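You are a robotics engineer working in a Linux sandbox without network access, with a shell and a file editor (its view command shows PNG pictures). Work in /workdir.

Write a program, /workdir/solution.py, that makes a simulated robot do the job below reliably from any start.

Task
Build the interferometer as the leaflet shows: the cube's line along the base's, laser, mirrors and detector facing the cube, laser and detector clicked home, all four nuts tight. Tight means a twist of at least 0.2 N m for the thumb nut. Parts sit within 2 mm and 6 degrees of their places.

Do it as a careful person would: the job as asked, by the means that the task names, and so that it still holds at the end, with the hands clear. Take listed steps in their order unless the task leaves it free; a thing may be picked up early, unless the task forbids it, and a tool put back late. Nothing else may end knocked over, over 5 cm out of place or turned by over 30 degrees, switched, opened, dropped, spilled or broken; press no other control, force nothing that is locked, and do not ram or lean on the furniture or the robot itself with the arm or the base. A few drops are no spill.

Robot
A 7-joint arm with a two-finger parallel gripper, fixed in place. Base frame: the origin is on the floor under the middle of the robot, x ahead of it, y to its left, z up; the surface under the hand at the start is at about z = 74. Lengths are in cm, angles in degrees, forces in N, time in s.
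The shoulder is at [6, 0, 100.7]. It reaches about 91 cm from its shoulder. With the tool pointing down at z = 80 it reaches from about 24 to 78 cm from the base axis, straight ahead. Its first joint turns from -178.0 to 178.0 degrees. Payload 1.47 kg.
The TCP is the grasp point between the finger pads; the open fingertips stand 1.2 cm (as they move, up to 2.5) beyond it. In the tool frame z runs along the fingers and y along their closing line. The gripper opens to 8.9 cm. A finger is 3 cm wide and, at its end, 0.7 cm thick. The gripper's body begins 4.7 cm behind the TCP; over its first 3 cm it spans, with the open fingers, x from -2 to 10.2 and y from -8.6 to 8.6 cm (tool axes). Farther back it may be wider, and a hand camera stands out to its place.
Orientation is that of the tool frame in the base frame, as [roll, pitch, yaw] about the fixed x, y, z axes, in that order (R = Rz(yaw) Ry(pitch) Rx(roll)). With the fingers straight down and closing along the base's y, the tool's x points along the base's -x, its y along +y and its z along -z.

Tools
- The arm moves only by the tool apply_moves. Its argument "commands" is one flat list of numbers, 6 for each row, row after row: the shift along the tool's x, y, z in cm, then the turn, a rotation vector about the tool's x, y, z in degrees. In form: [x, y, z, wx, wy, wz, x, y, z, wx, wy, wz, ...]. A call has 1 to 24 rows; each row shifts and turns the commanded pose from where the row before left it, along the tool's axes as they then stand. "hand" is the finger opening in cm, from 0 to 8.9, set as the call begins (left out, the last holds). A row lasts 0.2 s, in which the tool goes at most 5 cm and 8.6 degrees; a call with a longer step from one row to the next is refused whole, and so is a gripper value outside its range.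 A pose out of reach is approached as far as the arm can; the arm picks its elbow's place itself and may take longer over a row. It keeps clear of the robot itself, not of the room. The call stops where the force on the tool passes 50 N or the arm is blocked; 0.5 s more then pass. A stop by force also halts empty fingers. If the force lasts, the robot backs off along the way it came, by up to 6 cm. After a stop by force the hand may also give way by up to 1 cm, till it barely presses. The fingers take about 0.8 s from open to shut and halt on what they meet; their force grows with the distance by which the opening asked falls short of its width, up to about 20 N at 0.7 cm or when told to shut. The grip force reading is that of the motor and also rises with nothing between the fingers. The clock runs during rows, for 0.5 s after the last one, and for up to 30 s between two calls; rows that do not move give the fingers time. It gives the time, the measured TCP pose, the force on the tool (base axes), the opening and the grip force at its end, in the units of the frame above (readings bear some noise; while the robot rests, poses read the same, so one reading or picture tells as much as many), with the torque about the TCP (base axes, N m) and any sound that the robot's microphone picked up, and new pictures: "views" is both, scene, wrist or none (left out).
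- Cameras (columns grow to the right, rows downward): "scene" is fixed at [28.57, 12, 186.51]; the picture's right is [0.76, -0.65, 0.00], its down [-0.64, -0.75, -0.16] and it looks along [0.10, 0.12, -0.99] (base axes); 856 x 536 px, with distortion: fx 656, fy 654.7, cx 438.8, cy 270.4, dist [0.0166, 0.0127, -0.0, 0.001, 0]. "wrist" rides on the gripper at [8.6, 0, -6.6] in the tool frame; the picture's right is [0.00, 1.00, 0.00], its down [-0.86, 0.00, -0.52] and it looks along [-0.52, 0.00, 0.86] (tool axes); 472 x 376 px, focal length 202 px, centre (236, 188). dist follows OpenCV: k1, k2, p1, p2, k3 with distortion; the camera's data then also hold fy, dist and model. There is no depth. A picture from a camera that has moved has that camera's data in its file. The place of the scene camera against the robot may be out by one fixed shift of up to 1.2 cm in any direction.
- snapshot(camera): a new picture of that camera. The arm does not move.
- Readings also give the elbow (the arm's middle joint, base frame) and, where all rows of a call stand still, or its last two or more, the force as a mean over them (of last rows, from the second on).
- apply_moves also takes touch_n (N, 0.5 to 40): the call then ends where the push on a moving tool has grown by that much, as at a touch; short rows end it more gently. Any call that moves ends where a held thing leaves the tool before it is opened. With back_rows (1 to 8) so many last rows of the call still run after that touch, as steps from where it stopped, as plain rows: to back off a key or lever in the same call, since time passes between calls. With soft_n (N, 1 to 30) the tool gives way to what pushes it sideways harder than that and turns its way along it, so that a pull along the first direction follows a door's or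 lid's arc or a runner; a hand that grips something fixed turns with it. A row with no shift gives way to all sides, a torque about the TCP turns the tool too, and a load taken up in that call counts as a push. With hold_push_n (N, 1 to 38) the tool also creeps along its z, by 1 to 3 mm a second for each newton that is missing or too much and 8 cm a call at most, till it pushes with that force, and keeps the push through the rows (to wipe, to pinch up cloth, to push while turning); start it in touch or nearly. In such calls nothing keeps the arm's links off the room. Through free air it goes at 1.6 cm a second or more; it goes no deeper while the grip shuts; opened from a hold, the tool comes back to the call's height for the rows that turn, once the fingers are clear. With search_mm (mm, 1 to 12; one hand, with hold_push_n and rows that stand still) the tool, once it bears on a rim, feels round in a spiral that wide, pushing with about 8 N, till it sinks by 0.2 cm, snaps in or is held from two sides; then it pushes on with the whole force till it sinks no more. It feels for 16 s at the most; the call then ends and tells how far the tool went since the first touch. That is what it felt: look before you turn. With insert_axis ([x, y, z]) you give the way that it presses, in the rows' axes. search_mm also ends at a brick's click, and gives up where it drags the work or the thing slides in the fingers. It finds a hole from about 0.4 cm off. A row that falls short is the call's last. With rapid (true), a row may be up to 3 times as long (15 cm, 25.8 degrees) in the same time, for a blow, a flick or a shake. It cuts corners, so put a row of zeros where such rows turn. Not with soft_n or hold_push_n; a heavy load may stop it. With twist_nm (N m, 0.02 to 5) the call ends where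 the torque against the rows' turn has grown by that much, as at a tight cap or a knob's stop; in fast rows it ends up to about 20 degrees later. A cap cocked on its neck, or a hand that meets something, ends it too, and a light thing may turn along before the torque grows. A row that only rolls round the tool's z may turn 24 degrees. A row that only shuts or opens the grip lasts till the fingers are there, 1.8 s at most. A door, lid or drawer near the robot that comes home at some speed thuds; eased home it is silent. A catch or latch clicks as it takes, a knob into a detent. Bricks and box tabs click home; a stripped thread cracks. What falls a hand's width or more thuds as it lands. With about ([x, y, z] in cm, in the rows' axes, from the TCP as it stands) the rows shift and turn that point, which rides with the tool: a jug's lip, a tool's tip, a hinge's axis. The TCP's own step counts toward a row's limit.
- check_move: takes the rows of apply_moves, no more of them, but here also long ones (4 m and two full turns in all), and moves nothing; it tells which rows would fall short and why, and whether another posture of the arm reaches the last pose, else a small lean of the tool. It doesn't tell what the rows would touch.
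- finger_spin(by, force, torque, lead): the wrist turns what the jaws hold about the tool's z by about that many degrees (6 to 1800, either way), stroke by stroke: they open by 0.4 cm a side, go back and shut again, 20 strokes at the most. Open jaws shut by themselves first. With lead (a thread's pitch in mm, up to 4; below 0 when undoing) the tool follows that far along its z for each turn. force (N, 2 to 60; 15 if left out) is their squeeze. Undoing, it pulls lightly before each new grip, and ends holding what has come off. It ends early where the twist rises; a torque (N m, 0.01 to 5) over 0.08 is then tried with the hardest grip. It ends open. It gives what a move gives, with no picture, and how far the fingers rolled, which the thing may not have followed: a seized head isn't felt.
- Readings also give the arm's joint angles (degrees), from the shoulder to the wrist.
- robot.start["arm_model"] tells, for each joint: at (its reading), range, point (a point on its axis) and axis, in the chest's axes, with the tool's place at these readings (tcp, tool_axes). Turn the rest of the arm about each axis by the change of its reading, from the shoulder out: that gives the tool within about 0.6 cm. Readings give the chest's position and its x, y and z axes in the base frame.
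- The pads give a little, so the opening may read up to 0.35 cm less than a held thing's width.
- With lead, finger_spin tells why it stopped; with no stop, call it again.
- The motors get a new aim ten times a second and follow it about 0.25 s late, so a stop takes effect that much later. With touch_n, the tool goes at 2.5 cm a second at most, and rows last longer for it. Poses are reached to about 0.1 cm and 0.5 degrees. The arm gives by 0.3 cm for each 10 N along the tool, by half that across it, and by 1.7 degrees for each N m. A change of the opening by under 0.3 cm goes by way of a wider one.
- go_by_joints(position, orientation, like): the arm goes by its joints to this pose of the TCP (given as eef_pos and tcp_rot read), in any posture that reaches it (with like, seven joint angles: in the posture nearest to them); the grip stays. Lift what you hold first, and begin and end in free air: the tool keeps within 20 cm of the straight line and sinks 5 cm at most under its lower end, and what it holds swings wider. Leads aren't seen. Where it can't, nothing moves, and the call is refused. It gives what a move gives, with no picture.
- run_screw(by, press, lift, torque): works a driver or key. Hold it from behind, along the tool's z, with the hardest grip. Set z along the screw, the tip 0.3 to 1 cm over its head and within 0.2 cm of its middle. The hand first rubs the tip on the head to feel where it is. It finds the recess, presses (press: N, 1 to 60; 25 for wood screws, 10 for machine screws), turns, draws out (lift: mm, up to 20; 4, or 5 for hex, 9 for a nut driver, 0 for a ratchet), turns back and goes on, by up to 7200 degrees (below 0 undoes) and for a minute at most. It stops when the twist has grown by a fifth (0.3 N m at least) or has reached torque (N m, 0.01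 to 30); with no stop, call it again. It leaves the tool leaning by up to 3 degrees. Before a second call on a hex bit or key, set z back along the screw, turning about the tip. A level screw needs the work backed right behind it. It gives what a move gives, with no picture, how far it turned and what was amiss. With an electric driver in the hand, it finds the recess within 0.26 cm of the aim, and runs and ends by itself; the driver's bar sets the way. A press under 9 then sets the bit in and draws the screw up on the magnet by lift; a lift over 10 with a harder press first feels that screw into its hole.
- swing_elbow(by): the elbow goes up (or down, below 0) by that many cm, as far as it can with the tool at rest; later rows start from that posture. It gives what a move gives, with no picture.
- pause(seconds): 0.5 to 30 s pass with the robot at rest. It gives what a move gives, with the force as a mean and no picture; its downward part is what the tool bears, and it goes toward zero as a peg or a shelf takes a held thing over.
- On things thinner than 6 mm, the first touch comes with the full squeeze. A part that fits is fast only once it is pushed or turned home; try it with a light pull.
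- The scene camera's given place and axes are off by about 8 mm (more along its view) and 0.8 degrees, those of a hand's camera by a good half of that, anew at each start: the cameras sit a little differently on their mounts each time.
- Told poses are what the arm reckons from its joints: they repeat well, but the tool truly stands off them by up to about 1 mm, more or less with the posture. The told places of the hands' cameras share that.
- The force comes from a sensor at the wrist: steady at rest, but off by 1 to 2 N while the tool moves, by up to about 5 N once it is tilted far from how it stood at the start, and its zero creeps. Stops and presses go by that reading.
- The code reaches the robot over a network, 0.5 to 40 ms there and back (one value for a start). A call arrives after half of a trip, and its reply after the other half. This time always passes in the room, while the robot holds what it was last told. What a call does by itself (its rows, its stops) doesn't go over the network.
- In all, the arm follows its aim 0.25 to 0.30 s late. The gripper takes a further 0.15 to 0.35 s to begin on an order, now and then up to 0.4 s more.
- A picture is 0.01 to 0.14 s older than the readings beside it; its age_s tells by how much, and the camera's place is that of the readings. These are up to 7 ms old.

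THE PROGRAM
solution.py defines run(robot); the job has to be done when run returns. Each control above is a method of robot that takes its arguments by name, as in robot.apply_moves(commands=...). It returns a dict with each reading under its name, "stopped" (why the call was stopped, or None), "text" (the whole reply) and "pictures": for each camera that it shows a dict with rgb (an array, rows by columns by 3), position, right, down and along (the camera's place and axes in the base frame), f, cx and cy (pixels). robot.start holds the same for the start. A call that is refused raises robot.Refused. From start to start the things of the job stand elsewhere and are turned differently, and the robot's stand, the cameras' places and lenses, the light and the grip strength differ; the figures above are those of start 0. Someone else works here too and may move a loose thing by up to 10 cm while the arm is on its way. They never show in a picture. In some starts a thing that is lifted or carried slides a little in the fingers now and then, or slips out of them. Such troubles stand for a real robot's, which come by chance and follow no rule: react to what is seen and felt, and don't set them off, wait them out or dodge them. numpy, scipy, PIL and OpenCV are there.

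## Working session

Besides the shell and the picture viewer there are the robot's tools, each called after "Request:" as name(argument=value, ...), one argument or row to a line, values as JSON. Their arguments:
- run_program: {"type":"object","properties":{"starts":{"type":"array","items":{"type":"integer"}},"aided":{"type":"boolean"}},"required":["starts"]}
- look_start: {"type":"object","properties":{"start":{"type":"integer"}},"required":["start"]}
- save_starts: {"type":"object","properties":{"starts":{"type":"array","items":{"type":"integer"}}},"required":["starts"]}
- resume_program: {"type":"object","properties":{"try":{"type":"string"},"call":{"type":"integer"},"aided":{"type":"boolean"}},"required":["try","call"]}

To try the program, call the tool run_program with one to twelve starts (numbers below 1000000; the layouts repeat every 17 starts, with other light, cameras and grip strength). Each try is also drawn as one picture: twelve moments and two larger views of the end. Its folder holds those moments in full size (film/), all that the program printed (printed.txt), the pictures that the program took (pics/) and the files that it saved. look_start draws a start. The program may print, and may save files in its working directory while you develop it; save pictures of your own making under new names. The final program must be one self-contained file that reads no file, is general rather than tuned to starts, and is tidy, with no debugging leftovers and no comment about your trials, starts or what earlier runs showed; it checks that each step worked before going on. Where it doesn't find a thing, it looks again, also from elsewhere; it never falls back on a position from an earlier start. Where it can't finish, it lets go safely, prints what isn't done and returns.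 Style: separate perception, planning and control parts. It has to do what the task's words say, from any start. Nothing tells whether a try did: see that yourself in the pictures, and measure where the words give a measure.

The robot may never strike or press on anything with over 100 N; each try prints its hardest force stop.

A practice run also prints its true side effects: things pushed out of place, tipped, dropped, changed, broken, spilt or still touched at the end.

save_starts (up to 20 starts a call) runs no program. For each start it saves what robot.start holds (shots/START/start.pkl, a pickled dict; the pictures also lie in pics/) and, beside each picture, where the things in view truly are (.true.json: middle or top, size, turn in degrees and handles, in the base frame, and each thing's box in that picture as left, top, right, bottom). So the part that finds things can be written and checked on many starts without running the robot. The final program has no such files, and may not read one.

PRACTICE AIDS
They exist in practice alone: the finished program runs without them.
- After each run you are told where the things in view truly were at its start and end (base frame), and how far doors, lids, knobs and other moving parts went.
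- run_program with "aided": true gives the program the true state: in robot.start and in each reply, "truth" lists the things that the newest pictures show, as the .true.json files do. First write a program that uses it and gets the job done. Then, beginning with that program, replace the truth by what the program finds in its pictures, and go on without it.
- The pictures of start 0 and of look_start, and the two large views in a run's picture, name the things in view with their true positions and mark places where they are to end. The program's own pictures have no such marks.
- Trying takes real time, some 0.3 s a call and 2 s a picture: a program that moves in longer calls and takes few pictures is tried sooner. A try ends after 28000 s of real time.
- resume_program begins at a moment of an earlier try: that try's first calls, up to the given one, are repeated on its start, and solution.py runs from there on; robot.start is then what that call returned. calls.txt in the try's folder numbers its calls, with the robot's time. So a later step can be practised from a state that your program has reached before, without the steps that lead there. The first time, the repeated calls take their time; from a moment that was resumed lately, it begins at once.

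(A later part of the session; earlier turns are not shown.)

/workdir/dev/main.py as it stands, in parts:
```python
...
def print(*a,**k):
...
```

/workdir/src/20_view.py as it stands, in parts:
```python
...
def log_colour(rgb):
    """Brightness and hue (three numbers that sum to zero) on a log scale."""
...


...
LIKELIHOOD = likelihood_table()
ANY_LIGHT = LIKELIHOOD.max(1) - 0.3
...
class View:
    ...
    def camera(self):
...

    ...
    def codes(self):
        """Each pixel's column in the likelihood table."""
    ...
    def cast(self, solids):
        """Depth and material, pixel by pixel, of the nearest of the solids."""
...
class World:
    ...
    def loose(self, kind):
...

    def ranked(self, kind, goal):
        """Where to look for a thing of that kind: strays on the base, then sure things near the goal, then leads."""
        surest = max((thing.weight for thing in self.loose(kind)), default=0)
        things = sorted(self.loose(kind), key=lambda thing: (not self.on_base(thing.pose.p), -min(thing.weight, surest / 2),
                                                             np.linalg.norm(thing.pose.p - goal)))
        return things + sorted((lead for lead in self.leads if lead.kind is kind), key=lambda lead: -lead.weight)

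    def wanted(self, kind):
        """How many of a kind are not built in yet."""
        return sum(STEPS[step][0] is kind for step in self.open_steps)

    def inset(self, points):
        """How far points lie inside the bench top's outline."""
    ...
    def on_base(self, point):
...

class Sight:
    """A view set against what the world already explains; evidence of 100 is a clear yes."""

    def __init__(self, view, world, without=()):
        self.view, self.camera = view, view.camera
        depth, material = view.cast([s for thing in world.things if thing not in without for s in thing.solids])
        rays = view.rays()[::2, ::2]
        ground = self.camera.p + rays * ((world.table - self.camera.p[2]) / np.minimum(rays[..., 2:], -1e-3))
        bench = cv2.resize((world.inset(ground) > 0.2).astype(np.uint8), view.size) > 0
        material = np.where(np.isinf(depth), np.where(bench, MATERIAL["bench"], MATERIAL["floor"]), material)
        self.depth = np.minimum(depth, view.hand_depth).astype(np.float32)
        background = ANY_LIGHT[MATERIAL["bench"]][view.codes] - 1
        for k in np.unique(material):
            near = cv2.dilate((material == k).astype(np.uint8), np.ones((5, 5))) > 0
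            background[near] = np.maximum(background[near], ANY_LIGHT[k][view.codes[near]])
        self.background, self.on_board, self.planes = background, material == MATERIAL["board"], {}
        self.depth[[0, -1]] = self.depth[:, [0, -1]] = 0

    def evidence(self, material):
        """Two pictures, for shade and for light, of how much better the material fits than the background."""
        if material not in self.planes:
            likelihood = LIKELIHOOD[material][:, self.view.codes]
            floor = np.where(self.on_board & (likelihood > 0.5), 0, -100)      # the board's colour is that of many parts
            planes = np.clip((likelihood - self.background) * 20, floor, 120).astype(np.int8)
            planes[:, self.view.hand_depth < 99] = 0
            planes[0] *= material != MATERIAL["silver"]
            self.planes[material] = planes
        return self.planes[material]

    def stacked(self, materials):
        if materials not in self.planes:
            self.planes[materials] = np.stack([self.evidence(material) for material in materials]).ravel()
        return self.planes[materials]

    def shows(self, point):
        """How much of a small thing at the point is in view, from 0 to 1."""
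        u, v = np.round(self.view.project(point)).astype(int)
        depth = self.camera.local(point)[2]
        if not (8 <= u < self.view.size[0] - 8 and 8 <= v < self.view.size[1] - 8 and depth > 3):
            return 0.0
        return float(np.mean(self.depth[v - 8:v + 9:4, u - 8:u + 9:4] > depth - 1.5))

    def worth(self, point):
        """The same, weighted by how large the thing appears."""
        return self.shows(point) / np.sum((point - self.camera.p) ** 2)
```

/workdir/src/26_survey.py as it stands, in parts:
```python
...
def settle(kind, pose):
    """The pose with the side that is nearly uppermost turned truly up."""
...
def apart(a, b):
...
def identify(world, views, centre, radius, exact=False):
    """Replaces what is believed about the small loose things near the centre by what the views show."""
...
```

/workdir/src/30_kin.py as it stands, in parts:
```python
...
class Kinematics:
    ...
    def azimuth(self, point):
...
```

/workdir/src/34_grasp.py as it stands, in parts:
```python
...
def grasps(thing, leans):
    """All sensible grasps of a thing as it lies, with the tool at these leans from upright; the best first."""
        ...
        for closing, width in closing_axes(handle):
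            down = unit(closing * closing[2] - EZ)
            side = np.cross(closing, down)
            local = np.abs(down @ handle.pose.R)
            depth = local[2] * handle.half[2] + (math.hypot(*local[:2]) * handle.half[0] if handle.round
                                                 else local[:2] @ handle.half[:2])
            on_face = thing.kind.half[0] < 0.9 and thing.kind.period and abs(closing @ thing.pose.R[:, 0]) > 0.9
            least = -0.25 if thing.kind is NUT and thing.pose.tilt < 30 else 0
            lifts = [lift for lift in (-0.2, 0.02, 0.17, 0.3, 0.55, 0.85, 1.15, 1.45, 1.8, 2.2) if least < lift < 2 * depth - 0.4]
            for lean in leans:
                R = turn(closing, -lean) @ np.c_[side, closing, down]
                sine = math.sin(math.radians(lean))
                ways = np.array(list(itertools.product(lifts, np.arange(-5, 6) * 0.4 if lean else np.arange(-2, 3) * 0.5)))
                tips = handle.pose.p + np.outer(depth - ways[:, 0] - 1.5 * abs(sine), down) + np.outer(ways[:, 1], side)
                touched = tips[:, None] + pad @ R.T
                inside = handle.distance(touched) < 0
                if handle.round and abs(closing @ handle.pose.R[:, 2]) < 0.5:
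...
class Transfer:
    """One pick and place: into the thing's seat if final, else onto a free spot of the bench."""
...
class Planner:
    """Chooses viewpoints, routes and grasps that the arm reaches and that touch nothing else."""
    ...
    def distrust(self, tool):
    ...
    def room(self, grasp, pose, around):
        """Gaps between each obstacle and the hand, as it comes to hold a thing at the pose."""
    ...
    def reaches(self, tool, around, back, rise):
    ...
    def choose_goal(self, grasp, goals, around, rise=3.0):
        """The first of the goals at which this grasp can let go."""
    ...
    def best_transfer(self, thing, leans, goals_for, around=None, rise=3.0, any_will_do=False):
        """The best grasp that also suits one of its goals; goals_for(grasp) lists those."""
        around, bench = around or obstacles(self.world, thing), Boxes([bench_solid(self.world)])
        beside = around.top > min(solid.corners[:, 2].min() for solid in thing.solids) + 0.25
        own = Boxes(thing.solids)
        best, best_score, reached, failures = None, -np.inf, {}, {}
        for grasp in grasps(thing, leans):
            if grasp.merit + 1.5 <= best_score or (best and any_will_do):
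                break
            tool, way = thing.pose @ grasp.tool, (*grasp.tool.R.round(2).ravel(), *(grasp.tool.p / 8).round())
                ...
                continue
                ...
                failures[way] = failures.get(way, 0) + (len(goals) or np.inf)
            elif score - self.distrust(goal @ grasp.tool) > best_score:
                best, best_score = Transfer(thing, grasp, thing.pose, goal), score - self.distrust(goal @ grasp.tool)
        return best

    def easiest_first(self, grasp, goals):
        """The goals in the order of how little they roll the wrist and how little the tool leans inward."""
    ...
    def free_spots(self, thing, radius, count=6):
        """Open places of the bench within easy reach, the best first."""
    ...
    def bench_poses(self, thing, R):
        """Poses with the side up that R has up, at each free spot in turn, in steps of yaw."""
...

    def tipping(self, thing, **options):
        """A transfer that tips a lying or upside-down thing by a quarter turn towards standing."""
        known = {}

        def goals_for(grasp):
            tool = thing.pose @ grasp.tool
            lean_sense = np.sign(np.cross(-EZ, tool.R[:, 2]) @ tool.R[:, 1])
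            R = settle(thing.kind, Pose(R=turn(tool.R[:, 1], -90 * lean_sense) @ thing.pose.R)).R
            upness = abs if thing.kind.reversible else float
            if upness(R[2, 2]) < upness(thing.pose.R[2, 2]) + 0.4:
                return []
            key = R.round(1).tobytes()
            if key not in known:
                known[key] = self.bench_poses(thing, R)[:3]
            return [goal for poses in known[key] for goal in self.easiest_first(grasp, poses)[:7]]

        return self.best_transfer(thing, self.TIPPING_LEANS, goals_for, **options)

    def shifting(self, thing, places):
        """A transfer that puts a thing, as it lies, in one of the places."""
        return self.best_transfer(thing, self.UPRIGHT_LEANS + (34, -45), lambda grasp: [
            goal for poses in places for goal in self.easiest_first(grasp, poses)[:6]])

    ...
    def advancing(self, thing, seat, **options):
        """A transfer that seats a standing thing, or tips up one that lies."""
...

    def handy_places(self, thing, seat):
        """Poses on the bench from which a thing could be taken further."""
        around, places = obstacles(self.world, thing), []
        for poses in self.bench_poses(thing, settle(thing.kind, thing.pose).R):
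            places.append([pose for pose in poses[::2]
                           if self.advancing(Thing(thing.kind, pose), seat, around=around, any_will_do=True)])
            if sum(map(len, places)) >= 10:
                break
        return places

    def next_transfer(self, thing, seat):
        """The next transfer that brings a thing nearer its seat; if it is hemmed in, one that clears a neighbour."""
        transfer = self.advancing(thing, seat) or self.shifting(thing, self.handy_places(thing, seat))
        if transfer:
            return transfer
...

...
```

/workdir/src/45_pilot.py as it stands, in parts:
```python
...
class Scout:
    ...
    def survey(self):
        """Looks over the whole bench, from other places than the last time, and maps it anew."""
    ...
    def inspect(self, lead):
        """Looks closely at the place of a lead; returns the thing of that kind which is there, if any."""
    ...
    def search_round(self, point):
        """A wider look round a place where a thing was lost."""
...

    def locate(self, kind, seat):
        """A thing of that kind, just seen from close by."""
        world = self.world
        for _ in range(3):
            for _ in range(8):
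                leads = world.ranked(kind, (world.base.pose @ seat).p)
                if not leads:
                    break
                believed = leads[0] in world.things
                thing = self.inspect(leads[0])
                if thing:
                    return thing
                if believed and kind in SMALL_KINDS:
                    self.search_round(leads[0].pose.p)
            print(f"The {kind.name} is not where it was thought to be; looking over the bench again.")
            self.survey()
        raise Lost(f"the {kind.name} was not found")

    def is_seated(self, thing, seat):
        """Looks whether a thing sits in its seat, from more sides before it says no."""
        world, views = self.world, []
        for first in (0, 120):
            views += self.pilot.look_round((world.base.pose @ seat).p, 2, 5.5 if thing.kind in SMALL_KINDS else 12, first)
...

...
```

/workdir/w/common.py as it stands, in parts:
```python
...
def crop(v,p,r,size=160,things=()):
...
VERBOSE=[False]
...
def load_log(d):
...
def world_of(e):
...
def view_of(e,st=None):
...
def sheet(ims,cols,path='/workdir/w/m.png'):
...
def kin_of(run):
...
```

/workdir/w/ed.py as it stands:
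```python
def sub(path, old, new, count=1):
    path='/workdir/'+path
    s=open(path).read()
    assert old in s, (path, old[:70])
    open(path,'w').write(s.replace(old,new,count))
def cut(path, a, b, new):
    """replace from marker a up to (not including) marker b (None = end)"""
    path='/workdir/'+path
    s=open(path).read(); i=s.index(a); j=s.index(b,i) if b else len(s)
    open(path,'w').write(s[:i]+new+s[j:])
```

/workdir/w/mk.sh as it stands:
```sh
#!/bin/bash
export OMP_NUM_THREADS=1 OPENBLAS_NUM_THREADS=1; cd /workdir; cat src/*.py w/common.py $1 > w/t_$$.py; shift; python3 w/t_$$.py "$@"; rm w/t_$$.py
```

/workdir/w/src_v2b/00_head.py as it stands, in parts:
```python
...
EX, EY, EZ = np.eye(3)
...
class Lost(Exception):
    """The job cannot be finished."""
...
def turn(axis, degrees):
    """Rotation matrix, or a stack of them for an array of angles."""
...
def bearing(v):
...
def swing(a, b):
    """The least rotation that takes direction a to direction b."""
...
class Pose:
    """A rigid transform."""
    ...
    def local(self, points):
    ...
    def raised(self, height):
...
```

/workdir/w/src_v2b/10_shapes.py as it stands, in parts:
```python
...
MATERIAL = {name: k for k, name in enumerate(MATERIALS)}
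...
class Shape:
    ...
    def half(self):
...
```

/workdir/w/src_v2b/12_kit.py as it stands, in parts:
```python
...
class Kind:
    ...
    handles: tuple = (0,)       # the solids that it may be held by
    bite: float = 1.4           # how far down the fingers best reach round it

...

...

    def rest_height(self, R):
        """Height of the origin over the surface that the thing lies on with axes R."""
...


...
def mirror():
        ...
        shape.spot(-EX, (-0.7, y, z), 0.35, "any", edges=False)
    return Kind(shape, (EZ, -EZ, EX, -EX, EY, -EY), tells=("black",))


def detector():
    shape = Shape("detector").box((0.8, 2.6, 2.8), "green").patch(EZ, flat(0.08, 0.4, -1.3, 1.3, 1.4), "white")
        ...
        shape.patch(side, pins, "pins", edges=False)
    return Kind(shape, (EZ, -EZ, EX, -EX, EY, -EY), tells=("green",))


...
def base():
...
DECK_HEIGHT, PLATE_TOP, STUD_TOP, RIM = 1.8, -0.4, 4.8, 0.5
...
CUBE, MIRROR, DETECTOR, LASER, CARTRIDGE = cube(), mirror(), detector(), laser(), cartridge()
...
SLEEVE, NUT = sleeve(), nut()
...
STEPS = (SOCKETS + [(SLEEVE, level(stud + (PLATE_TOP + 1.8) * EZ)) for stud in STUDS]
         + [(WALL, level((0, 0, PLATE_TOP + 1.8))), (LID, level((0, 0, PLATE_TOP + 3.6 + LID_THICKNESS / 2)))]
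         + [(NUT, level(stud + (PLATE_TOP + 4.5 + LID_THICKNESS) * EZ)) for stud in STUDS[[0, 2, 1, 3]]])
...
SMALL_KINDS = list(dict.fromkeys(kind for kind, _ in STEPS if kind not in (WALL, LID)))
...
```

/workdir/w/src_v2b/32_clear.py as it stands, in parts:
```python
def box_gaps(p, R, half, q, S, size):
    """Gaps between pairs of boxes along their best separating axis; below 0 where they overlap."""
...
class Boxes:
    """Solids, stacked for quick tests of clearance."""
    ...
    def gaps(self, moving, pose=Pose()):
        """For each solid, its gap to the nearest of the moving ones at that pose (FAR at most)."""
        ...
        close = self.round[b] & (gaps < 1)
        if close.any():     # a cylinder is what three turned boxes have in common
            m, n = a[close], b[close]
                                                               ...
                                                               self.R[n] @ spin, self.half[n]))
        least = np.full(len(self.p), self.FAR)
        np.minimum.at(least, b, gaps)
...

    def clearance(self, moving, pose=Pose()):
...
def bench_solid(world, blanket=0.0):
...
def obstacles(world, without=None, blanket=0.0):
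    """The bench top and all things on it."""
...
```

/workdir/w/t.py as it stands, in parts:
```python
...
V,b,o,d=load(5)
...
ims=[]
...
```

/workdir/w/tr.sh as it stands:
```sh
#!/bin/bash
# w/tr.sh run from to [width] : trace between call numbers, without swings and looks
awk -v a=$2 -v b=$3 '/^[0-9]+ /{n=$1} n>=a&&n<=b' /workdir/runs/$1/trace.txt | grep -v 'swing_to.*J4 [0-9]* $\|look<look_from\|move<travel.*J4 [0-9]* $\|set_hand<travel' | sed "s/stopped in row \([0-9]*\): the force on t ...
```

View /workdir/w/m.png

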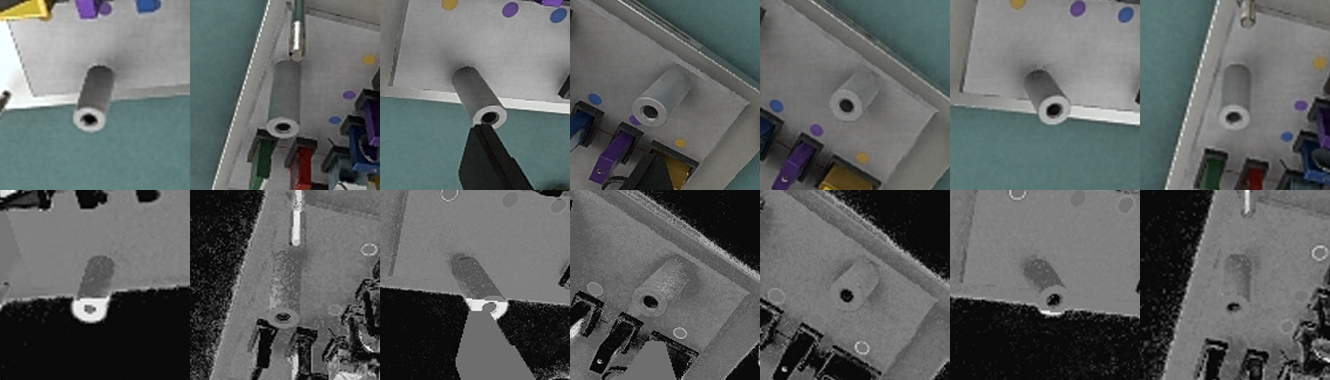

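```bash
cd /workdir && w/tr.sh 019_start112 1000 1070 130 | grep -v "^[0-9]" | grep -v "==== step" | head -30; cat > w/t1.py <<'E'
L=load_log('019_start112'); es=[e for e in L if 1052<e['call']<1068]; print([(e['call'],e['tag'][-12:]) for e in es])
W=world_of(es[-1]); n=max(W.loose(NUT),key=lambda t:-apart(t.pose.p,W.base.pose.p)); print(W.base.pose.local(n.pose.p),n.pose.tilt,W.base.pose.R.T@n.pose.R[:,2])
sheet([crop(view_of(e),n.pose.p,5,220,[(NUT.shape,n.pose,(0,255,0))]) for e in es[:6]],6)
E
w/mk.sh w/t1.py
```

```text
   # match nut [ 26.85 -21.58  -0.89] t2 q1.05 e0.60 w7.92 [] False
   # plan nut True lean 2 t2 w2.5/3.5 m0.90 [-0.01  0.01  1.83]
   # last look [-0.03  0.01 -0.  ] 1.9 q1.06 e0.55
   # PRINT Trying again: the fingers met something on their way to the nut.
   # match nut [ 26.85 -21.59  -0.88] t0 q1.05 e0.60 w7.92 [] False
   # plan nut True lean 0 t0 w2.5/3.5 m0.94 [0.   0.   1.84]
   # last look [-0.02  0.01 -0.  ] 2.9 q1.05 e0.51
   # closed 2.4 2.5 28.1 [0.4,-0.9,0]
   # hand ['[ 0.   -0.02 -0.09] [ 0.03  1.86 -0.  ] 0.41','[ 0.03 -0.06 -0.12] [-0.32  2.17  0.29] 0.45']
   # !drop nut [12. -8.  7.]
   # PRINT Trying again: a swing was broken off: the fingers are empty.
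   # base [ 0.04  0.   -0.  ] 0.04 e0.72
   # match nut [18.16 -8.11 -0.5 ] t0 q0.92 e0.62 w9.51 [] False
   # match nut [4.67 2.26 4.95] t90 q0.10 e0.33 w0.65 [] False
   # match nut [18.11 -8.09 -0.7 ] t170 q0.91 e0.67 w7.06 [] False
   # PRINT Trying again: no way to take hold of the nut.
   # match nut [18.15 -8.08 -0.72] t170 q0.94 e0.69 w7.39 [] False
   # PRINT Trying again: no way to take hold of the nut.
[(1054, 'search_round'), (1056, 'ound<inspect'), (1058, 'ound<inspect'), (1060, 'ound<inspect'), (1062, 'ound<inspect'), (1064, 'ound<inspect'), (1066, 'ound<inspect')]
[18.11 -8.09 -0.7 ] 169.62107713127713 [-0.18  0.01 -0.98]
```

View /workdir/w/m.png

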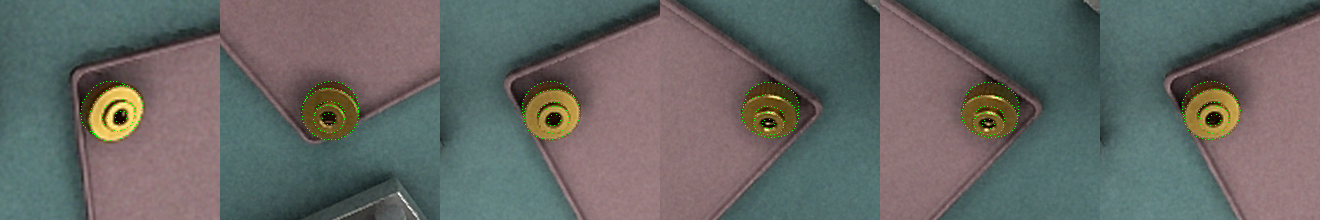

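```bash
cd /workdir && cat > w/t_rest.py <<'E'
def solve(W,P,th,seat):
    out=[]
    for it in range(6):
        t=time.time()
        try: tr=P.next_transfer(th,seat)
        except Trouble as e: return out+[f'FAIL {time.time()-t:.0f}s']
        tool=tr.thing.pose@tr.grasp.tool
        out.append(f'{"" if tr.thing is th else tr.thing.kind.name}{tr.thing.pose.tilt:.0f}>{tr.goal.tilt:.0f} l{180-tool.tilt:.0f} w{tr.grasp.width:.1f} m{tr.grasp.merit:.1f} {time.time()-t:.0f}s'); tr.thing.pose=tr.goal
        if tr.final: return out
    return out+['LOOP']
if __name__=='__main__' and sys.argv[1]=='a':
    L=load_log('019_start112'); e=[e for e in L if e['call']==1066][0]; K=kin_of('019_start112')
    W=world_of(e); n=max(W.loose(NUT),key=lambda t:-apart(t.pose.p,W.base.pose.p)); P=Planner(K,W)
    print('real',solve(W,P,n,STEPS[18][1]),flush=True)
    for up in NUT.ups[1:]:
        W=world_of(e); n=max(W.loose(NUT),key=lambda t:-apart(t.pose.p,W.base.pose.p)); P=Planner(K,W); R=swing(up,EZ)
        n.pose=Pose(P.free_spots(n,2)[0]+NUT.rest_height(R)*EZ,R); print('nut',up,solve(W,P,n,STEPS[18][1]),flush=True)
else:
    L=load_log('019_start112'); K=kin_of('019_start112')
    for step in (0,1,3,4,5,7,10):
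        e=[e for e in L if e['state'] and e['state']['done']==step][0]; kind,seat=STEPS[step]
        for up in kind.ups[1:5]:
            W=world_of(e); P=Planner(K,W); n=W.loose(kind)[0]; R=swing(up,EZ)
            n.pose=Pose(P.free_spots(n,2)[0]+kind.rest_height(R)*EZ,R); print(kind.name,up,solve(W,P,n,seat),flush=True)
E
(timeout 570 w/mk.sh w/t_rest.py a > w/o1.txt & timeout 570 w/mk.sh w/t_rest.py b > w/o2.txt; wait); cat w/o1.txt w/o2.txt
```

```text
real ['FAIL 52s']
nut [-0. -0. -1.] ['FAIL 56s']
nut [1. 0. 0.] ['FAIL 54s']Traceback (most recent call last):
  File "/workdir/w/t_7503.py", line 2591, in <module>
    W=world_of(e); P=Planner(K,W); n=W.loose(kind)[0]; R=swing(up,EZ)
                                     ~~~~~~~~~~~~~^^^
IndexError: list index out of range
```

```bash
cd /workdir && sed -i "s/e=\[e for e in L if e\['state'\] and e\['state'\]\['done'\]==step\]\[0\]/e=[e for e in L if e['state'] and e['state']['done']==step and 'inspect' in e['tag']][0]/; s/for step in (0,1,3,4,5,7,10):/for step in map(int,sys.argv[2:]):/" w/t_rest.py; (timeout 570 w/mk.sh w/t_rest.py b 0 1 10 > w/o1.txt & timeout 570 w/mk.sh w/t_rest.py b 3 4 5 7 > w/o2.txt; wait); cat w/o1.txt w/o2.txt
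```

```text
cube [-0. -0. -1.] ['180>90 l36 w2.0 m-0.1 0s', '90>0 l30 w2.0 m-1.3 1s', '0>0 l0 w2.0 m1.8 0s']
cube [1. 0. 0.] ['90>0 l30 w2.0 m0.1 0s', '0>0 l0 w2.0 m1.8 0s']
cube [0. 1. 0.] ['90>0 l30 w2.0 m-0.5 1s', '0>0 l0 w2.0 m1.8 0s']
mirror [-0. -0. -1.] ['180>90 l30 w2.6 m0.5 1s', '90>90 l0 w2.6 m2.0 7s', '90>0 l30 w2.6 m-0.8 0s', '0>0 l0 w2.6 m1.7 0s']
mirror [1. 0. 0.] ['90>0 l36 w2.6 m-0.7 0s', '0>0 l0 w2.6 m1.7 0s']
mirror [-1. -0. -0.] ['90>90 l0 w2.6 m1.9 6s', '90>0 l30 w2.6 m-2.0 0s', '0>0 l0 w2.6 m1.7 0s']
mirror [0. 1. 0.] ['FAIL 89s']
sleeve [1. 0. 0.] ['90>0 l36 w1.6 m-1.6 0s', '0>0 l0 w1.6 m1.3 2s']
detector [-0. -0. -1.] ['180>180 l0 w2.6 m1.3 23s', '180>180 l0 w2.6 m1.3 23s', '180>90 l30 w0.8 m-1.1 1s', '90>90 l0 w2.8 m1.2 34s', '90>0 l30 w0.8 m-2.0 1s', '0>0 l0 w2.6 m1.3 0s']
detector [1. 0. 0.] ['90>90 l0 w2.6 m1.2 6s', '90>90 l0 w2.6 m1.2 7s', '90>0 l36 w2.6 m-2.2 0s', '0>0 l0 w2.6 m1.3 0s']
detector [-1. -0. -0.] ['90>90 l0 w2.6 m1.4 13s', '90>0 l36 w2.6 m-1.9 1s', '0>0 l0 w2.6 m1.3 0s']
detector [0. 1. 0.] ['90>90 l0 w2.8 m1.2 22s', '90>90 l0 w2.8 m1.2 20s', '90>90 l0 w2.8 m1.2 20s', '90>90 l0 w2.8 m1.2 19s', '90>90 l0 w2.8 m1.2 18s', '90>90 l0 w2.8 m1.2 26s', 'LOOP']
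laser [-0. -0. -1.] ['180>90 l36 w2.0 m0.6 0s', '90>90 l0 w2.0 m2.0 13s', '90>0 l30 w2.0 m-0.2 1s', '0>0 l0 w2.0 m2.0 0s']
laser [1. 0. 0.] ['90>0 l30 w2.0 m0.5 0s', '0>0 l0 w2.0 m2.0 0s']
laser [-1. -0. -0.] ['90>0 l55 w2.0 m-1.0 1s', '0>0 l0 w2.0 m2.0 0s']
laser [0. 1. 0.] ['90>0 l30 w2.8 m0.1 1s', '0>0 l0 w2.0 m2.0 0s']
lens [-0. -0. -1.] ['180>90 l30 w0.8 m-0.4 1s', '90>0 l55 w0.8 m-1.9 1s', '0>0 l0 w2.4 m1.3 0s']
lens [1. 0. 0.] ['90>0 l36 w2.4 m-2.2 0s', '0>0 l0 w2.4 m1.3 0s']
lens [0. 1. 0.] ['90>0 l36 w0.8 m-0.3 1s', '0>0 l0 w2.4 m1.3 0s']
cartridge [-0. -0. -1.] ['180>90 l30 w2.2 m0.3 3s', '90>90 l0 w2.6 m1.9 13s', '90>0 l30 w2.2 m-1.3 1s', '0>0 l0 w2.2 m1.2 1s']
cartridge [1. 0. 0.] ['90>0 l30 w2.2 m-1.3 1s', '0>0 l0 w2.2 m1.2 1s']
```

```bash
cd /workdir && PYTHONPATH=w python3 - <<'E'
from ed import *
cut('src/34_grasp.py','    def tipping(self','    def shifting','''    def tipping(self, thing, **options):
        """A transfer that tips a lying or upside-down thing by a quarter turn towards standing."""
        kind, bench, known = thing.kind, Boxes([bench_solid(self.world)]), {}

        def goals_for(grasp):
            tool = thing.pose @ grasp.tool
            axis = tool.R[:, 1] * -np.sign(np.cross(-EZ, tool.R[:, 2]) @ tool.R[:, 1])
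            R = settle(kind, Pose(R=turn(axis, 90) @ thing.pose.R)).R
            if kind.uprightness(R) < kind.uprightness(thing.pose.R) + 0.4:
                return []
            key = R.round(1).tobytes()
            if key not in known:
                known[key] = self.bench_poses(thing, R)[:3]
            goals = [goal for poses in known[key] for goal in self.easiest_first(grasp, poses)[:7]]
            if kind is NUT and goals:       # it is so flat that the fingers meet the bench first; it falls the last bit
                fall = max(0.25 - bench.clearance(grasp.hand, goals[0] @ grasp.tool), 0)
                return [goal.raised(fall) for goal in goals] if fall < (0.8 if R[2, 2] > 0.5 else 1.3) else []
            return goals

        return self.best_transfer(thing, self.TIPPING_LEANS, goals_for, **options)

''')
sub('src/34_grasp.py','(-0.2, 0.02, 0.17, 0.3, 0.55,','(-0.2, 0.02, 0.17, 0.3, 0.42, 0.55,')
sub('src/12_kit.py','''    def rest_height(self, R):''','''    def uprightness(self, R):
        """1 if it stands with axes R, about 0 if it lies, less the more turns it takes to stand it up."""
        if self.reversible:
            return abs(R[2, 2])
        return R[2, 2] - 0.7 * abs(R[2, 1]) * (self.period and len(self.shape.solids) > 1)     # its faces can't be gripped

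    def rest_height(self, R):''')
sub('src/12_kit.py','(self.period and len(self.shape.solids) > 1)     # its faces can\'t be gripped','self.knobbly')
sub('src/12_kit.py','''    bite: float = 1.4 ''','''    knobbly: bool = False       # its front and back cannot be gripped
    bite: float = 1.4 ''')
sub('src/12_kit.py','tells=("black",))\n\n\ndef detector','tells=("black",), knobbly=True)\n\n\ndef detector')
sub('src/12_kit.py','tells=("green",))','tells=("green",), knobbly=True)')
E
(timeout 570 w/mk.sh w/t_rest.py a > w/o1.txt & timeout 570 w/mk.sh w/t_rest.py b 1 3 > w/o2.txt; wait); cat w/o1.txt w/o2.txt
```

```text
real ['170>90 l69 w2.5 m-2.4 2s', 'FAIL 120s']
nut [-0. -0. -1.] ['180>90 l30 w2.5 m-1.0 1s', '90>90 l0 w2.5 m0.9 77s', '90>0 l69 w2.5 m-1.1 1s', '0>0 l0 w2.5 m0.9 0s']
nut [1. 0. 0.] ['90>90 l0 w2.5 m0.9 72s', '90>0 l69 w2.5 m-1.1 1s', '0>0 l0 w2.5 m0.9 0s']
mirror [-0. -0. -1.] ['180>90 l30 w2.6 m0.5 1s', '90>90 l0 w2.6 m2.0 7s', '90>0 l30 w2.6 m-0.8 0s', '0>0 l0 w2.6 m1.7 0s']
mirror [1. 0. 0.] ['90>0 l36 w2.6 m-0.7 0s', '0>0 l0 w2.6 m1.7 0s']
mirror [-1. -0. -0.] ['90>90 l0 w2.6 m1.9 10s', '90>0 l30 w2.6 m-2.0 1s', '0>0 l0 w2.6 m1.7 0s']
mirror [0. 1. 0.] ['90>90 l30 w2.8 m-0.1 1s', '90>0 l62 w2.6 m-2.1 2s', '0>0 l0 w2.6 m1.7 0s']
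detector [-0. -0. -1.] ['180>180 l0 w2.6 m1.3 69s', '180>90 l36 w2.6 m-0.5 1s', '90>90 l0 w2.6 m1.4 9s', '90>0 l36 w2.6 m-1.9 0s', '0>0 l0 w2.6 m1.3 0s']
detector [1. 0. 0.] ['90>90 l0 w2.6 m1.2 7s', '90>90 l0 w2.6 m1.2 7s', '90>0 l36 w2.6 m-2.2 0s', '0>0 l0 w2.6 m1.3 0s']
detector [-1. -0. -0.] ['90>90 l0 w2.6 m1.4 8s', '90>0 l36 w2.6 m-1.9 0s', '0>0 l0 w2.6 m1.3 0s']
detector [0. 1. 0.] ['90>90 l0 w2.8 m1.2 32s', '90>90 l0 w2.8 m1.2 33s', '90>90 l0 w2.8 m1.2 24s', '90>90 l0 w2.8 m1.2 25s', '90>90 l0 w2.8 m1.2 29s', '90>90 l0 w2.8 m1.2 31s', 'LOOP']
```

```bash
cd /workdir && cat > w/t1.py <<'E'
from collections import Counter
L=load_log('019_start112'); K=kin_of('019_start112')
def diag(W,n):
    P=Planner(K,W); got={}
    P.best_transfer=lambda thing,leans,goals_for,**o: got.update(g=goals_for); P.tipping(n); around=obstacles(W,n); own=Boxes(n.solids); bench=Boxes([bench_solid(W)]); C={}; reach={}; ex={}
    for g in grasps(n,P.TIPPING_LEANS):
        tool=n.pose@g.tool; lean=round((180-tool.tilt)*(1 if tool.R[2,0]<0 else -1)); key=(lean,round(bearing(tool.R[:,2])),round(g.width,1))
        c=C.setdefault(key,Counter())
        if P.room(g,n.pose,around).min()<=0.1: c['room']+=1; continue
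        if own.clearance(g.ajar,tool)<=0.03: c['own']+=1; continue
        goals=got['g'](g)
        if not goals: c['nogoal']+=1; continue
        if bench.clearance(g.hand,goals[0]@g.tool)<=0.15: c['bench']+=1; continue
        if key not in reach: reach[key]=P.reaches(tool,around,4,2.5)
        if not reach[key]: c['reach']+=1; continue
        if c['ok']+c['goal']>3: continue
        c['ok' if P.choose_goal(g,goals,around) else 'goal']+=1
    print(n.kind.name,n.pose.p,'az',round(K.azimuth(n.pose.p)))
    for k,c in sorted(C.items()):
        if set(c)-{'room','own','nogoal'}: print('  ',k,dict(c))
e=[e for e in L if e['call']==1066][0]
W=world_of(e); n=max(W.loose(NUT),key=lambda t:-apart(t.pose.p,W.base.pose.p)); P=Planner(K,W); R=swing(EX,EZ)
print(P.free_spots(n,2))
n.pose=Pose(P.free_spots(n,2)[0]+NUT.rest_height(R)*EZ,R); diag(W,n)
e=[e for e in L if e['state'] and e['state']['done']==3 and 'inspect' in e['tag']][0]
W=world_of(e); n=W.loose(DETECTOR)[0]; P=Planner(K,W); R=swing(EY,EZ)
n.pose=Pose(P.free_spots(n,2)[0]+DETECTOR.rest_height(R)*EZ,R); diag(W,n)
E
timeout 570 w/mk.sh w/t1.py
```

```text
[array([62.68, 23.19, 73.98]), array([67.95, 17.86, 73.98]), array([39.32, 19.08, 73.98]), array([32.11, 56.25, 73.98]), array([56.32, 23.23, 73.98]), array([34.05, 24.42, 73.98])]
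nut [62.68 23.19 75.23] az 22
detector [ 3.56 70.18 75.28] az 92
   (-69, 0, np.float64(2.8)) {'room': 12, 'bench': 84}
   (-69, 90, np.float64(0.8)) {'room': 142, 'bench': 4}
   (-62, -180, np.float64(2.8)) {'room': 40, 'bench': 56}
   (-62, 0, np.float64(2.8)) {'room': 14, 'bench': 82}
   (-62, 90, np.float64(0.8)) {'room': 72, 'own': 60, 'bench': 8, 'goal': 4}
   (-55, -180, np.float64(2.8)) {'room': 14, 'bench': 86}
   (-55, 0, np.float64(2.8)) {'room': 14, 'bench': 86}
   (-55, 90, np.float64(0.8)) {'room': 20, 'own': 106, 'bench': 8, 'goal': 4}
   (30, -180, np.float64(2.8)) {'room': 92, 'bench': 28}
   (30, 0, np.float64(2.8)) {'bench': 104, 'room': 16}
   (30, 90, np.float64(0.8)) {'room': 148, 'own': 5, 'reach': 15, 'bench': 8}
   (36, 0, np.float64(2.8)) {'bench': 92, 'room': 16, 'reach': 8}
```

```bash
cd /workdir && PYTHONPATH=w python3 - <<'E'
from ed import *
cut('src/34_grasp.py','            if kind is NUT and goals:','            return goals\n','''            if goals and (kind is NUT or kind.rest_height(R) < 0.7):    # the fingers meet the bench before so flat a thing
                fall = max(0.25 - bench.clearance(grasp.hand, goals[0] @ grasp.tool), 0)
                return [goal.raised(fall) for goal in goals] if fall < 1.6 else []
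''')
sub('src/34_grasp.py','''            elif score - self.distrust(goal @ grasp.tool) > best_score:
                best, best_score = Transfer(thing, grasp, thing.pose, goal), score - self.distrust(goal @ grasp.tool)
''','''                continue
            fall = goal.p[2] - self.world.table - thing.kind.rest_height(goal.R)
            score -= self.distrust(goal @ grasp.tool) + (0 if self.world.on_base(goal.p) else fall)
            if score > best_score:
                best, best_score = Transfer(thing, grasp, thing.pose, goal), score
''')
sub('w/t_rest.py',"m{tr.grasp.merit:.1f} ","m{tr.grasp.merit:.1f} f{tr.goal.p[2]-W.table-th.kind.rest_height(tr.goal.R):.1f} ")
sub('w/t_rest.py',"tr.thing.pose=tr.goal\n","tr.thing.pose=tr.goal if tr.final else Pose(np.r_[tr.goal.p[:2],W.table+tr.thing.kind.rest_height(tr.goal.R)],tr.goal.R)\n")
E
(timeout 570 w/mk.sh w/t_rest.py a > w/o1.txt; timeout 200 w/mk.sh w/t1.py >> w/o1.txt) & timeout 570 w/mk.sh w/t_rest.py b 3 5 > w/o2.txt; wait; cat w/o1.txt w/o2.txt
```

```text
real ['170>90 l69 w2.5 m-2.4 f0.9 2s', 'FAIL 109s']
nut [-0. -0. -1.] ['180>90 l30 w2.5 m-1.0 f1.1 2s', '90>90 l0 w2.5 m0.9 f0.0 16s', '90>0 l30 w2.5 m0.1 f1.0 1s', '0>0 l0 w2.5 m0.9 f5.5 0s']
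nut [1. 0. 0.] ['90>90 l0 w2.5 m0.9 f0.0 26s', '90>0 l30 w2.5 m0.1 f1.0 1s', '0>0 l0 w2.5 m0.9 f5.5 0s']
[array([62.68, 23.19, 73.98]), array([67.95, 17.86, 73.98]), array([39.32, 19.08, 73.98]), array([32.11, 56.25, 73.98]), array([56.32, 23.23, 73.98]), array([34.05, 24.42, 73.98])]
nut [62.68 23.19 75.23] az 22
detector [ 3.56 70.18 75.28] az 92
   (-69, 0, np.float64(2.8)) {'room': 12, 'reach': 56, 'nogoal': 28}
   (-69, 90, np.float64(0.8)) {'room': 142, 'bench': 4}
   (-62, -180, np.float64(2.8)) {'room': 40, 'nogoal': 40, 'reach': 16}
   (-62, 0, np.float64(2.8)) {'room': 14, 'reach': 56, 'nogoal': 26}
   (-62, 90, np.float64(0.8)) {'room': 72, 'own': 60, 'bench': 8, 'goal': 4}
   (-55, -180, np.float64(2.8)) {'room': 14, 'reach': 44, 'nogoal': 42}
   (-55, 0, np.float64(2.8)) {'room': 14, 'reach': 44, 'nogoal': 42}
   (-55, 90, np.float64(0.8)) {'room': 20, 'own': 106, 'bench': 8, 'goal': 4}
   (30, 0, np.float64(2.8)) {'nogoal': 56, 'room': 16, 'reach': 48}
   (30, 90, np.float64(0.8)) {'room': 148, 'own': 5, 'reach': 15, 'bench': 8}
   (36, 0, np.float64(2.8)) {'nogoal': 56, 'room': 16, 'reach': 44}
detector [-0. -0. -1.] ['180>180 l0 w2.6 m1.3 f0.0 11s', '180>180 l0 w2.6 m1.3 f0.0 10s', '180>180 l0 w2.6 m1.3 f0.0 11s', '180>180 l0 w2.6 m1.3 f0.0 10s', '180>180 l0 w2.6 m1.3 f0.0 11s', '180>180 l0 w2.6 m1.3 f0.0 10s', 'LOOP']
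detector [1. 0. 0.] ['90>90 l0 w2.6 m1.2 f0.0 7s', '90>90 l0 w2.6 m1.2 f0.0 7s', '90>0 l36 w2.6 m-2.2 f0.0 0s', '0>0 l0 w2.6 m1.3 f1.8 0s']
detector [-1. -0. -0.] ['90>90 l0 w2.6 m1.4 f-0.0 8s', '90>0 l36 w2.6 m-1.9 f0.0 0s', '0>0 l0 w2.6 m1.3 f1.8 0s']
detector [0. 1. 0.] ['90>90 l0 w2.8 m1.2 f-0.0 10s', '90>90 l0 w2.8 m1.2 f-0.0 10s', '90>90 l0 w2.8 m1.2 f-0.0 10s', '90>90 l0 w2.8 m1.2 f-0.0 10s', '90>90 l0 w2.8 m1.2 f-0.0 11s', '90>90 l0 w2.8 m1.2 f-0.0 10s', 'LOOP']
lens [-0. -0. -1.] ['180>90 l30 w0.8 m-0.4 f0.0 1s', '90>0 l55 w0.8 m-1.9 f0.0 1s', '0>0 l0 w2.4 m1.3 f1.8 0s']
lens [1. 0. 0.] ['90>0 l36 w2.4 m-2.2 f0.0 0s', '0>0 l0 w2.4 m1.3 f1.8 0s']
lens [0. 1. 0.] ['90>0 l36 w0.8 m-0.3 f0.0 1s', '0>0 l0 w2.4 m1.3 f1.8 0s']
```

```bash
cd /workdir && sed -i "s/        if set(c)-{'room','own','nogoal'}: print/        if abs(k[0]) in (30,62): print/" w/t1.py && sed -i '/^e=\[e for e in L if e\[.state.\] and/,$d' w/t1.py && cat >> w/t1.py <<'E'
print([(t.kind.name,t.pose.p) for t in W.things if not t.built_in])
E
timeout 570 w/mk.sh w/t1.py; sed -n 43,78p src/10_shapes.py
```

```text
[array([62.68, 23.19, 73.98]), array([67.95, 17.86, 73.98]), array([39.32, 19.08, 73.98]), array([32.11, 56.25, 73.98]), array([56.32, 23.23, 73.98]), array([34.05, 24.42, 73.98])]
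nut [62.68 23.19 75.23] az 22
   (-62, -90, np.float64(0.9)) {'room': 118}
   (-62, 0, np.float64(2.5)) {'room': 56}
   (-62, 90, np.float64(0.9)) {'room': 16, 'own': 90, 'nogoal': 12}
   (-62, 180, np.float64(2.5)) {'room': 12, 'nogoal': 44}
   (30, -90, np.float64(0.9)) {'own': 112, 'room': 20, 'nogoal': 14}
   (30, 0, np.float64(2.5)) {'room': 64}
   (30, 90, np.float64(0.9)) {'own': 112, 'room': 20, 'nogoal': 14}
   (30, 180, np.float64(2.5)) {'nogoal': 48, 'room': 16}
[('base', array([43.46, 36.47, 75.78])), ('tray', array([54.78,  7.57, 74.17])), ('leaflet', array([59.47, 50.22, 73.98])), ('board', array([15.92, 49.79, 74.37])), ('nut', array([58.71, -0.04, 75.27])), ('nut', array([62.68, 23.19, 75.23]))]
class Solid:
    """A box, or an upright cylinder if round; for clearances and for what hides what."""
    pose: Pose
    half: np.ndarray
    material: str = "any"
    round: bool = False

    def placed(self, pose):
        return Solid(pose @ self.pose, self.half, self.material, self.round)

    @property
    def corners(self):
        return self.pose(self.half * np.array(list(itertools.product((-1, 1), repeat=3))))

    def distance(self, points):
        """Signed distance of points from the surface."""
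        over = np.abs(self.pose.local(points))
        if self.round:
            over = np.stack([np.hypot(over[..., 0], over[..., 1]), over[..., 2]], -1) - self.half[1:]
        else:
            over -= self.half
        return np.linalg.norm(np.maximum(over, 0), axis=-1) + np.minimum(over.max(-1), 0)

    def entry(self, origin, rays):
        """How far along each ray the solid begins; infinite for a miss."""
        o, d = self.pose.local(origin), rays @ self.pose.R + 1e-9
        a, b = (-self.half - o) / d, (self.half - o) / d
        near, far = np.minimum(a, b), np.maximum(a, b)
        if self.round:
            dd, od = (d[..., :2] ** 2).sum(-1), d[..., :2] @ o[:2]
            root = np.sqrt(np.maximum(od ** 2 - dd * (o[:2] @ o[:2] - self.half[0] ** 2), 0))
            near[..., 0], far[..., 0] = (-od - root) / dd, (-od + root) / dd
        near, far = near.max(-1), far.min(-1)
        return np.where((near < far) & (near > 0), near, np.inf)
```

```bash
cd /workdir && PYTHONPATH=w python3 - <<'E'
from ed import *
cut('src/32_clear.py','        if close.any():','        least = np.full','''        if close.any():     # a cylinder is what turned boxes have in common
            m, n = a[close], b[close]
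            x, y, _ = np.einsum("nji,nj->in", self.R[n], R[m, :, 1])
            for extra in (0, 30, 60):
                turned = self.R[n] @ turn(EZ, np.degrees(np.arctan2(y, x)) + extra)
                gaps[close] = np.maximum(gaps[close], box_gaps(p[m], R[m], moving.half[m], self.p[n], turned, self.half[n]))
''')
cut('src/34_grasp.py','    def handy_places','    def next_transfer','''    def handy_places(self, thing, seat):
        """Poses on the bench from which a thing could be taken further."""
        around, origin, places = obstacles(self.world, thing), thing.pose, []
        for poses in self.bench_poses(thing, settle(thing.kind, origin).R):
            places.append([])
            for thing.pose in poses[::2]:
                if self.advancing(thing, seat, around=around, any_will_do=True):
                    places[-1].append(thing.pose)
            if sum(map(len, places)) >= 10:
                break
        thing.pose = origin
        return places

''')
sub('src/34_grasp.py','''            for thing.pose in poses[::2]:
                if self.advancing(thing, seat, around=around, any_will_do=True):
                    places[-1].append(thing.pose)
''','''            for pose in poses[::2]:
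                thing.pose = pose
                if self.advancing(thing, seat, around=around, any_will_do=True):
                    places[-1].append(pose)
''')
sub('src/34_grasp.py','''known[key] = self.bench_poses(thing, R)[:3]
            goals = [goal for poses in known[key] for goal in self.easiest_first(grasp, poses)[:7]]''','''known[key] = self.bench_poses(thing, R)
            goals = [goal for poses in known[key] for goal in self.easiest_first(grasp, poses)[:6]]''')
# perception
cut('src/20_view.py','class Sight:','    def stacked','''class Sight:
    """A view set against what the world already explains; evidence of 100 is a clear yes."""

    def __init__(self, view, world, without=()):
        self.view, self.camera = view, view.camera
        solids = [solid for thing in world.things if thing not in without for solid in thing.solids]
        depth, material = view.cast([solid for solid in solids if solid.material != "pane"])
        rays = view.rays()
        ground = self.camera.p + rays[::2, ::2] * ((world.table - self.camera.p[2]) / np.minimum(rays[::2, ::2, 2:], -1e-3))
        bench = cv2.resize((world.inset(ground) > 0.2).astype(np.uint8), view.size) > 0
        material = np.where(np.isinf(depth), np.where(bench, MATERIAL["bench"], MATERIAL["floor"]), material)
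        self.depth = np.minimum(depth, view.hand_depth).astype(np.float32)
        self.depth[[0, -1]] = self.depth[:, [0, -1]] = 0
        glazed = view.cast([solid for solid in solids if solid.material == "pane"])[0] < depth
        self.background = ANY_LIGHT[MATERIAL["bench"]][view.codes] - 1
        for k, area in [(k, material == k) for k in np.unique(material)] + [(MATERIAL["pane"], glazed)]:
            near = cv2.dilate(area.astype(np.uint8), np.ones((5, 5))) > 0
            self.background[near] = np.maximum(self.background[near], ANY_LIGHT[k][view.codes[near]])
        height = self.camera.p[2] + self.depth * rays[..., 2] - world.base.pose.p[2]
        self.decks = [(material == MATERIAL["steel"]) & ~glazed & (np.abs(height - z) < 0.02) for z in (0, PLATE_TOP)]
        self.on_board, self.planes = material == MATERIAL["board"], {}

    @cached_property
    def blemishes(self):
        """How far pixels of the base's level faces stand out from those round them, from -1 to 3."""
        brightness = log_colour(self.view.tone)[0]
        result = np.zeros_like(brightness)
        for deck in self.decks:
            weight = inside = cv2.erode(deck.astype(np.float32), np.ones((3, 3)))
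            for _ in range(3):
                usual = cv2.blur(brightness * weight, (61, 61)) / (cv2.blur(weight, (61, 61)) + 1e-6)
                contrast = ((brightness - usual) / 0.08) ** 2
                weight = inside / (1 + contrast)
            result += inside * (np.minimum(contrast, 4) - 1)
        return result

    def evidence(self, material):
        """Two pictures, for shade and for light, of how much better the material fits than the background."""
        if material not in self.planes:
            likelihood = LIKELIHOOD[material][:, self.view.codes]
            odds = likelihood - self.background
            if material in (MATERIAL["grey"], MATERIAL["white"]):       # these have the base's own colour
                odds += np.where(self.blemishes > 0, 1, 0.3) * self.blemishes
            floor = np.where(self.on_board & (likelihood > 0.5), 0, -100)      # the board's colour is that of many parts
            planes = np.clip(odds * 20, floor, 120).astype(np.int8)
            planes[:, self.view.hand_depth < 99] = 0
            planes[0] *= material != MATERIAL["silver"]
            self.planes[material] = planes
        return self.planes[material]

''')
sub('src/20_view.py','''            result += inside * (np.minimum(contrast, 4) - 1)
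''','''            result += inside * np.interp(contrast, (0, 1, 4), (-0.3, 0, 3))
''')
sub('src/20_view.py','from -1 to 3."""','as log odds."""')
sub('src/20_view.py','odds += np.where(self.blemishes > 0, 1, 0.3) * self.blemishes','odds += self.blemishes')
cut('src/20_view.py','    def ranked(self','    def wanted','''    def ranked(self, kind, goal):
        """Where to look for a thing of that kind: at sure things, on the base or else near the goal first, then at leads."""
        surest = max((thing.weight for thing in self.loose(kind)), default=0)
        things = sorted(self.loose(kind), key=lambda thing: (-min(thing.weight, surest / 2), not self.on_base(thing.pose.p),
                                                             np.linalg.norm(thing.pose.p - goal)))
        return things + sorted((lead for lead in self.leads if lead.kind is kind), key=lambda lead: -lead.weight)

''')
cut('src/45_pilot.py','    def locate(self','    def is_seated','''    def locate(self, kind, seat):
        """A thing of that kind, just seen from close by."""
        world = self.world
        for _ in range(3):
            tried = []
            while len(tried) < 8:
                leads = [lead for lead in world.ranked(kind, (world.base.pose @ seat).p)
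                         if all(apart(lead.pose.p, place) > 1.2 for place in tried)]
                if not leads:
                    break
                believed = leads[0] in world.things
                tried.append(leads[0].pose.p)
                thing = self.inspect(leads[0])
                if thing:
                    return thing
                if believed and kind in SMALL_KINDS:
                    self.search_round(tried[-1])
            print(f"The {kind.name} is not where it was thought to be; looking over the bench again.")
            self.survey()
        raise Lost(f"the {kind.name} was not found")

''')
E
cat > w/t1.py <<'E'
VERBOSE[0]=True
L=load_log('019_start101'); es=[e for e in L if 487<e['call']<520]
W=world_of(es[-1]); p=np.array([39.1,31.9,77.6]); ims=[];ev=[]
for e in es[:7]:
    v=view_of(e); ims.append(crop(v,p,9,190))
    S=Sight(v,W); x=S.evidence(MATERIAL['grey']).max(0).astype(np.float32)
    v.__dict__['tone']=np.dstack([x+110]*3); ev.append(crop(v,p,9,190))
sheet(ims+ev,7)
print('truth',W.base.pose.local(p))
for nm,vs,r,ex in (('close',es[1:4],6.5,True),('wide',es[4:7],14,False),('survey',[e for e in L if 'look_down' in e['tag'] and e['call']>600][:15],np.inf,False)):
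    W=world_of(es[1]); print(nm); identify(W,[view_of(e) for e in vs],p+(1,1,0),r,ex)
E
timeout 570 w/mk.sh w/t1.py
```

```text
truth [-4.92 -6.28  1.81]
close
match sleeve [-4.9  -6.31  1.83] t0 q0.31 e0.75 w2.58 [] False
match sleeve [-4.9  -6.31  1.83] t0 q0.31 e0.75 w2.58 [] True
match sleeve [-8.42 -6.76  0.4 ] t90 q0.04 e0.28 w0.20 [] False
wide
match nut [-5.21  5.34  1.25] t90 q0.27 e0.44 w2.22 [] True
match sleeve [ 2.39 -0.07  1.8 ] t0 q0.14 e0.35 w1.34 [] True
match sleeve [-3.86 -6.33  0.8 ] t90 q0.19 e0.33 w1.09 ['sleeve 1.01'] False
match sleeve [ 5.17 -5.47  0.8 ] t90 q0.07 e0.25 w0.67 [] False
match sleeve [-8.77  3.17  0.8 ] t90 q0.08 e0.33 w0.63 [] False
match sleeve [-4.42 -4.39  0.8 ] t90 q0.11 e0.20 w0.55 [] False
match sleeve [-2.    3.92  0.8 ] t90 q0.09 e0.22 w0.48 [] False
match sleeve [-3.57  2.39  0.8 ] t90 q0.06 e0.25 w0.47 [] False
match sleeve [7.91 0.16 1.8 ] t0 q0.04 e0.26 w0.35 [] True
match sleeve [-5.91 -3.05  0.8 ] t90 q0.06 e0.20 w0.27 [] False
match sleeve [-8.51 -5.89  0.4 ] t90 q0.05 e0.34 w0.26 [] False
survey
match nut [ 0.38 13.   -0.9 ] t0 q1.01 e0.66 w15.49 [] False
match nut [21.3  -8.29 -0.5 ] t0 q1.00 e0.66 w13.03 [] False
match nut [  7.77 -18.06  -0.9 ] t0 q1.04 e0.62 w12.74 [] False
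match nut [ 12.04 -14.21  -0.9 ] t0 q1.03 e0.60 w11.75 [] False
match sleeve [10.83 -7.3   1.4 ] t0 q0.41 e0.78 w4.69 [] False
match sleeve [-10.92  -7.32   1.4 ] t0 q0.31 e0.72 w3.20 [] False
match sleeve [-4.46 -7.09  0.8 ] t90 q0.21 e0.41 w2.14 ['sleeve 1.69'] False
match sleeve [2.27 0.17 1.8 ] t0 q0.19 e0.41 w2.07 [] True
match sleeve [5.5  5.32 0.8 ] t90 q0.20 e0.38 w1.74 [] False
match sleeve [ 5.4 -4.8  0.8] t90 q0.14 e0.29 w1.30 [] False
match sleeve [10.31  6.82  0.4 ] t90 q0.15 e0.31 w1.27 [] False
match sleeve [-1.76  2.97  0.8 ] t90 q0.17 e0.23 w1.16 [] False
match sleeve [-4.    2.52  0.8 ] t90 q0.15 e0.35 w1.16 [] False
match sleeve [-2.24  4.64  0.8 ] t90 q0.15 e0.12 w0.94 [] False
match sleeve [5.54 3.25 0.8 ] t90 q0.09 e0.30 w0.90 ['sleeve 0.83'] False
match sleeve [9.17 2.01 0.4 ] t90 q0.07 e0.24 w0.65 [] False
```

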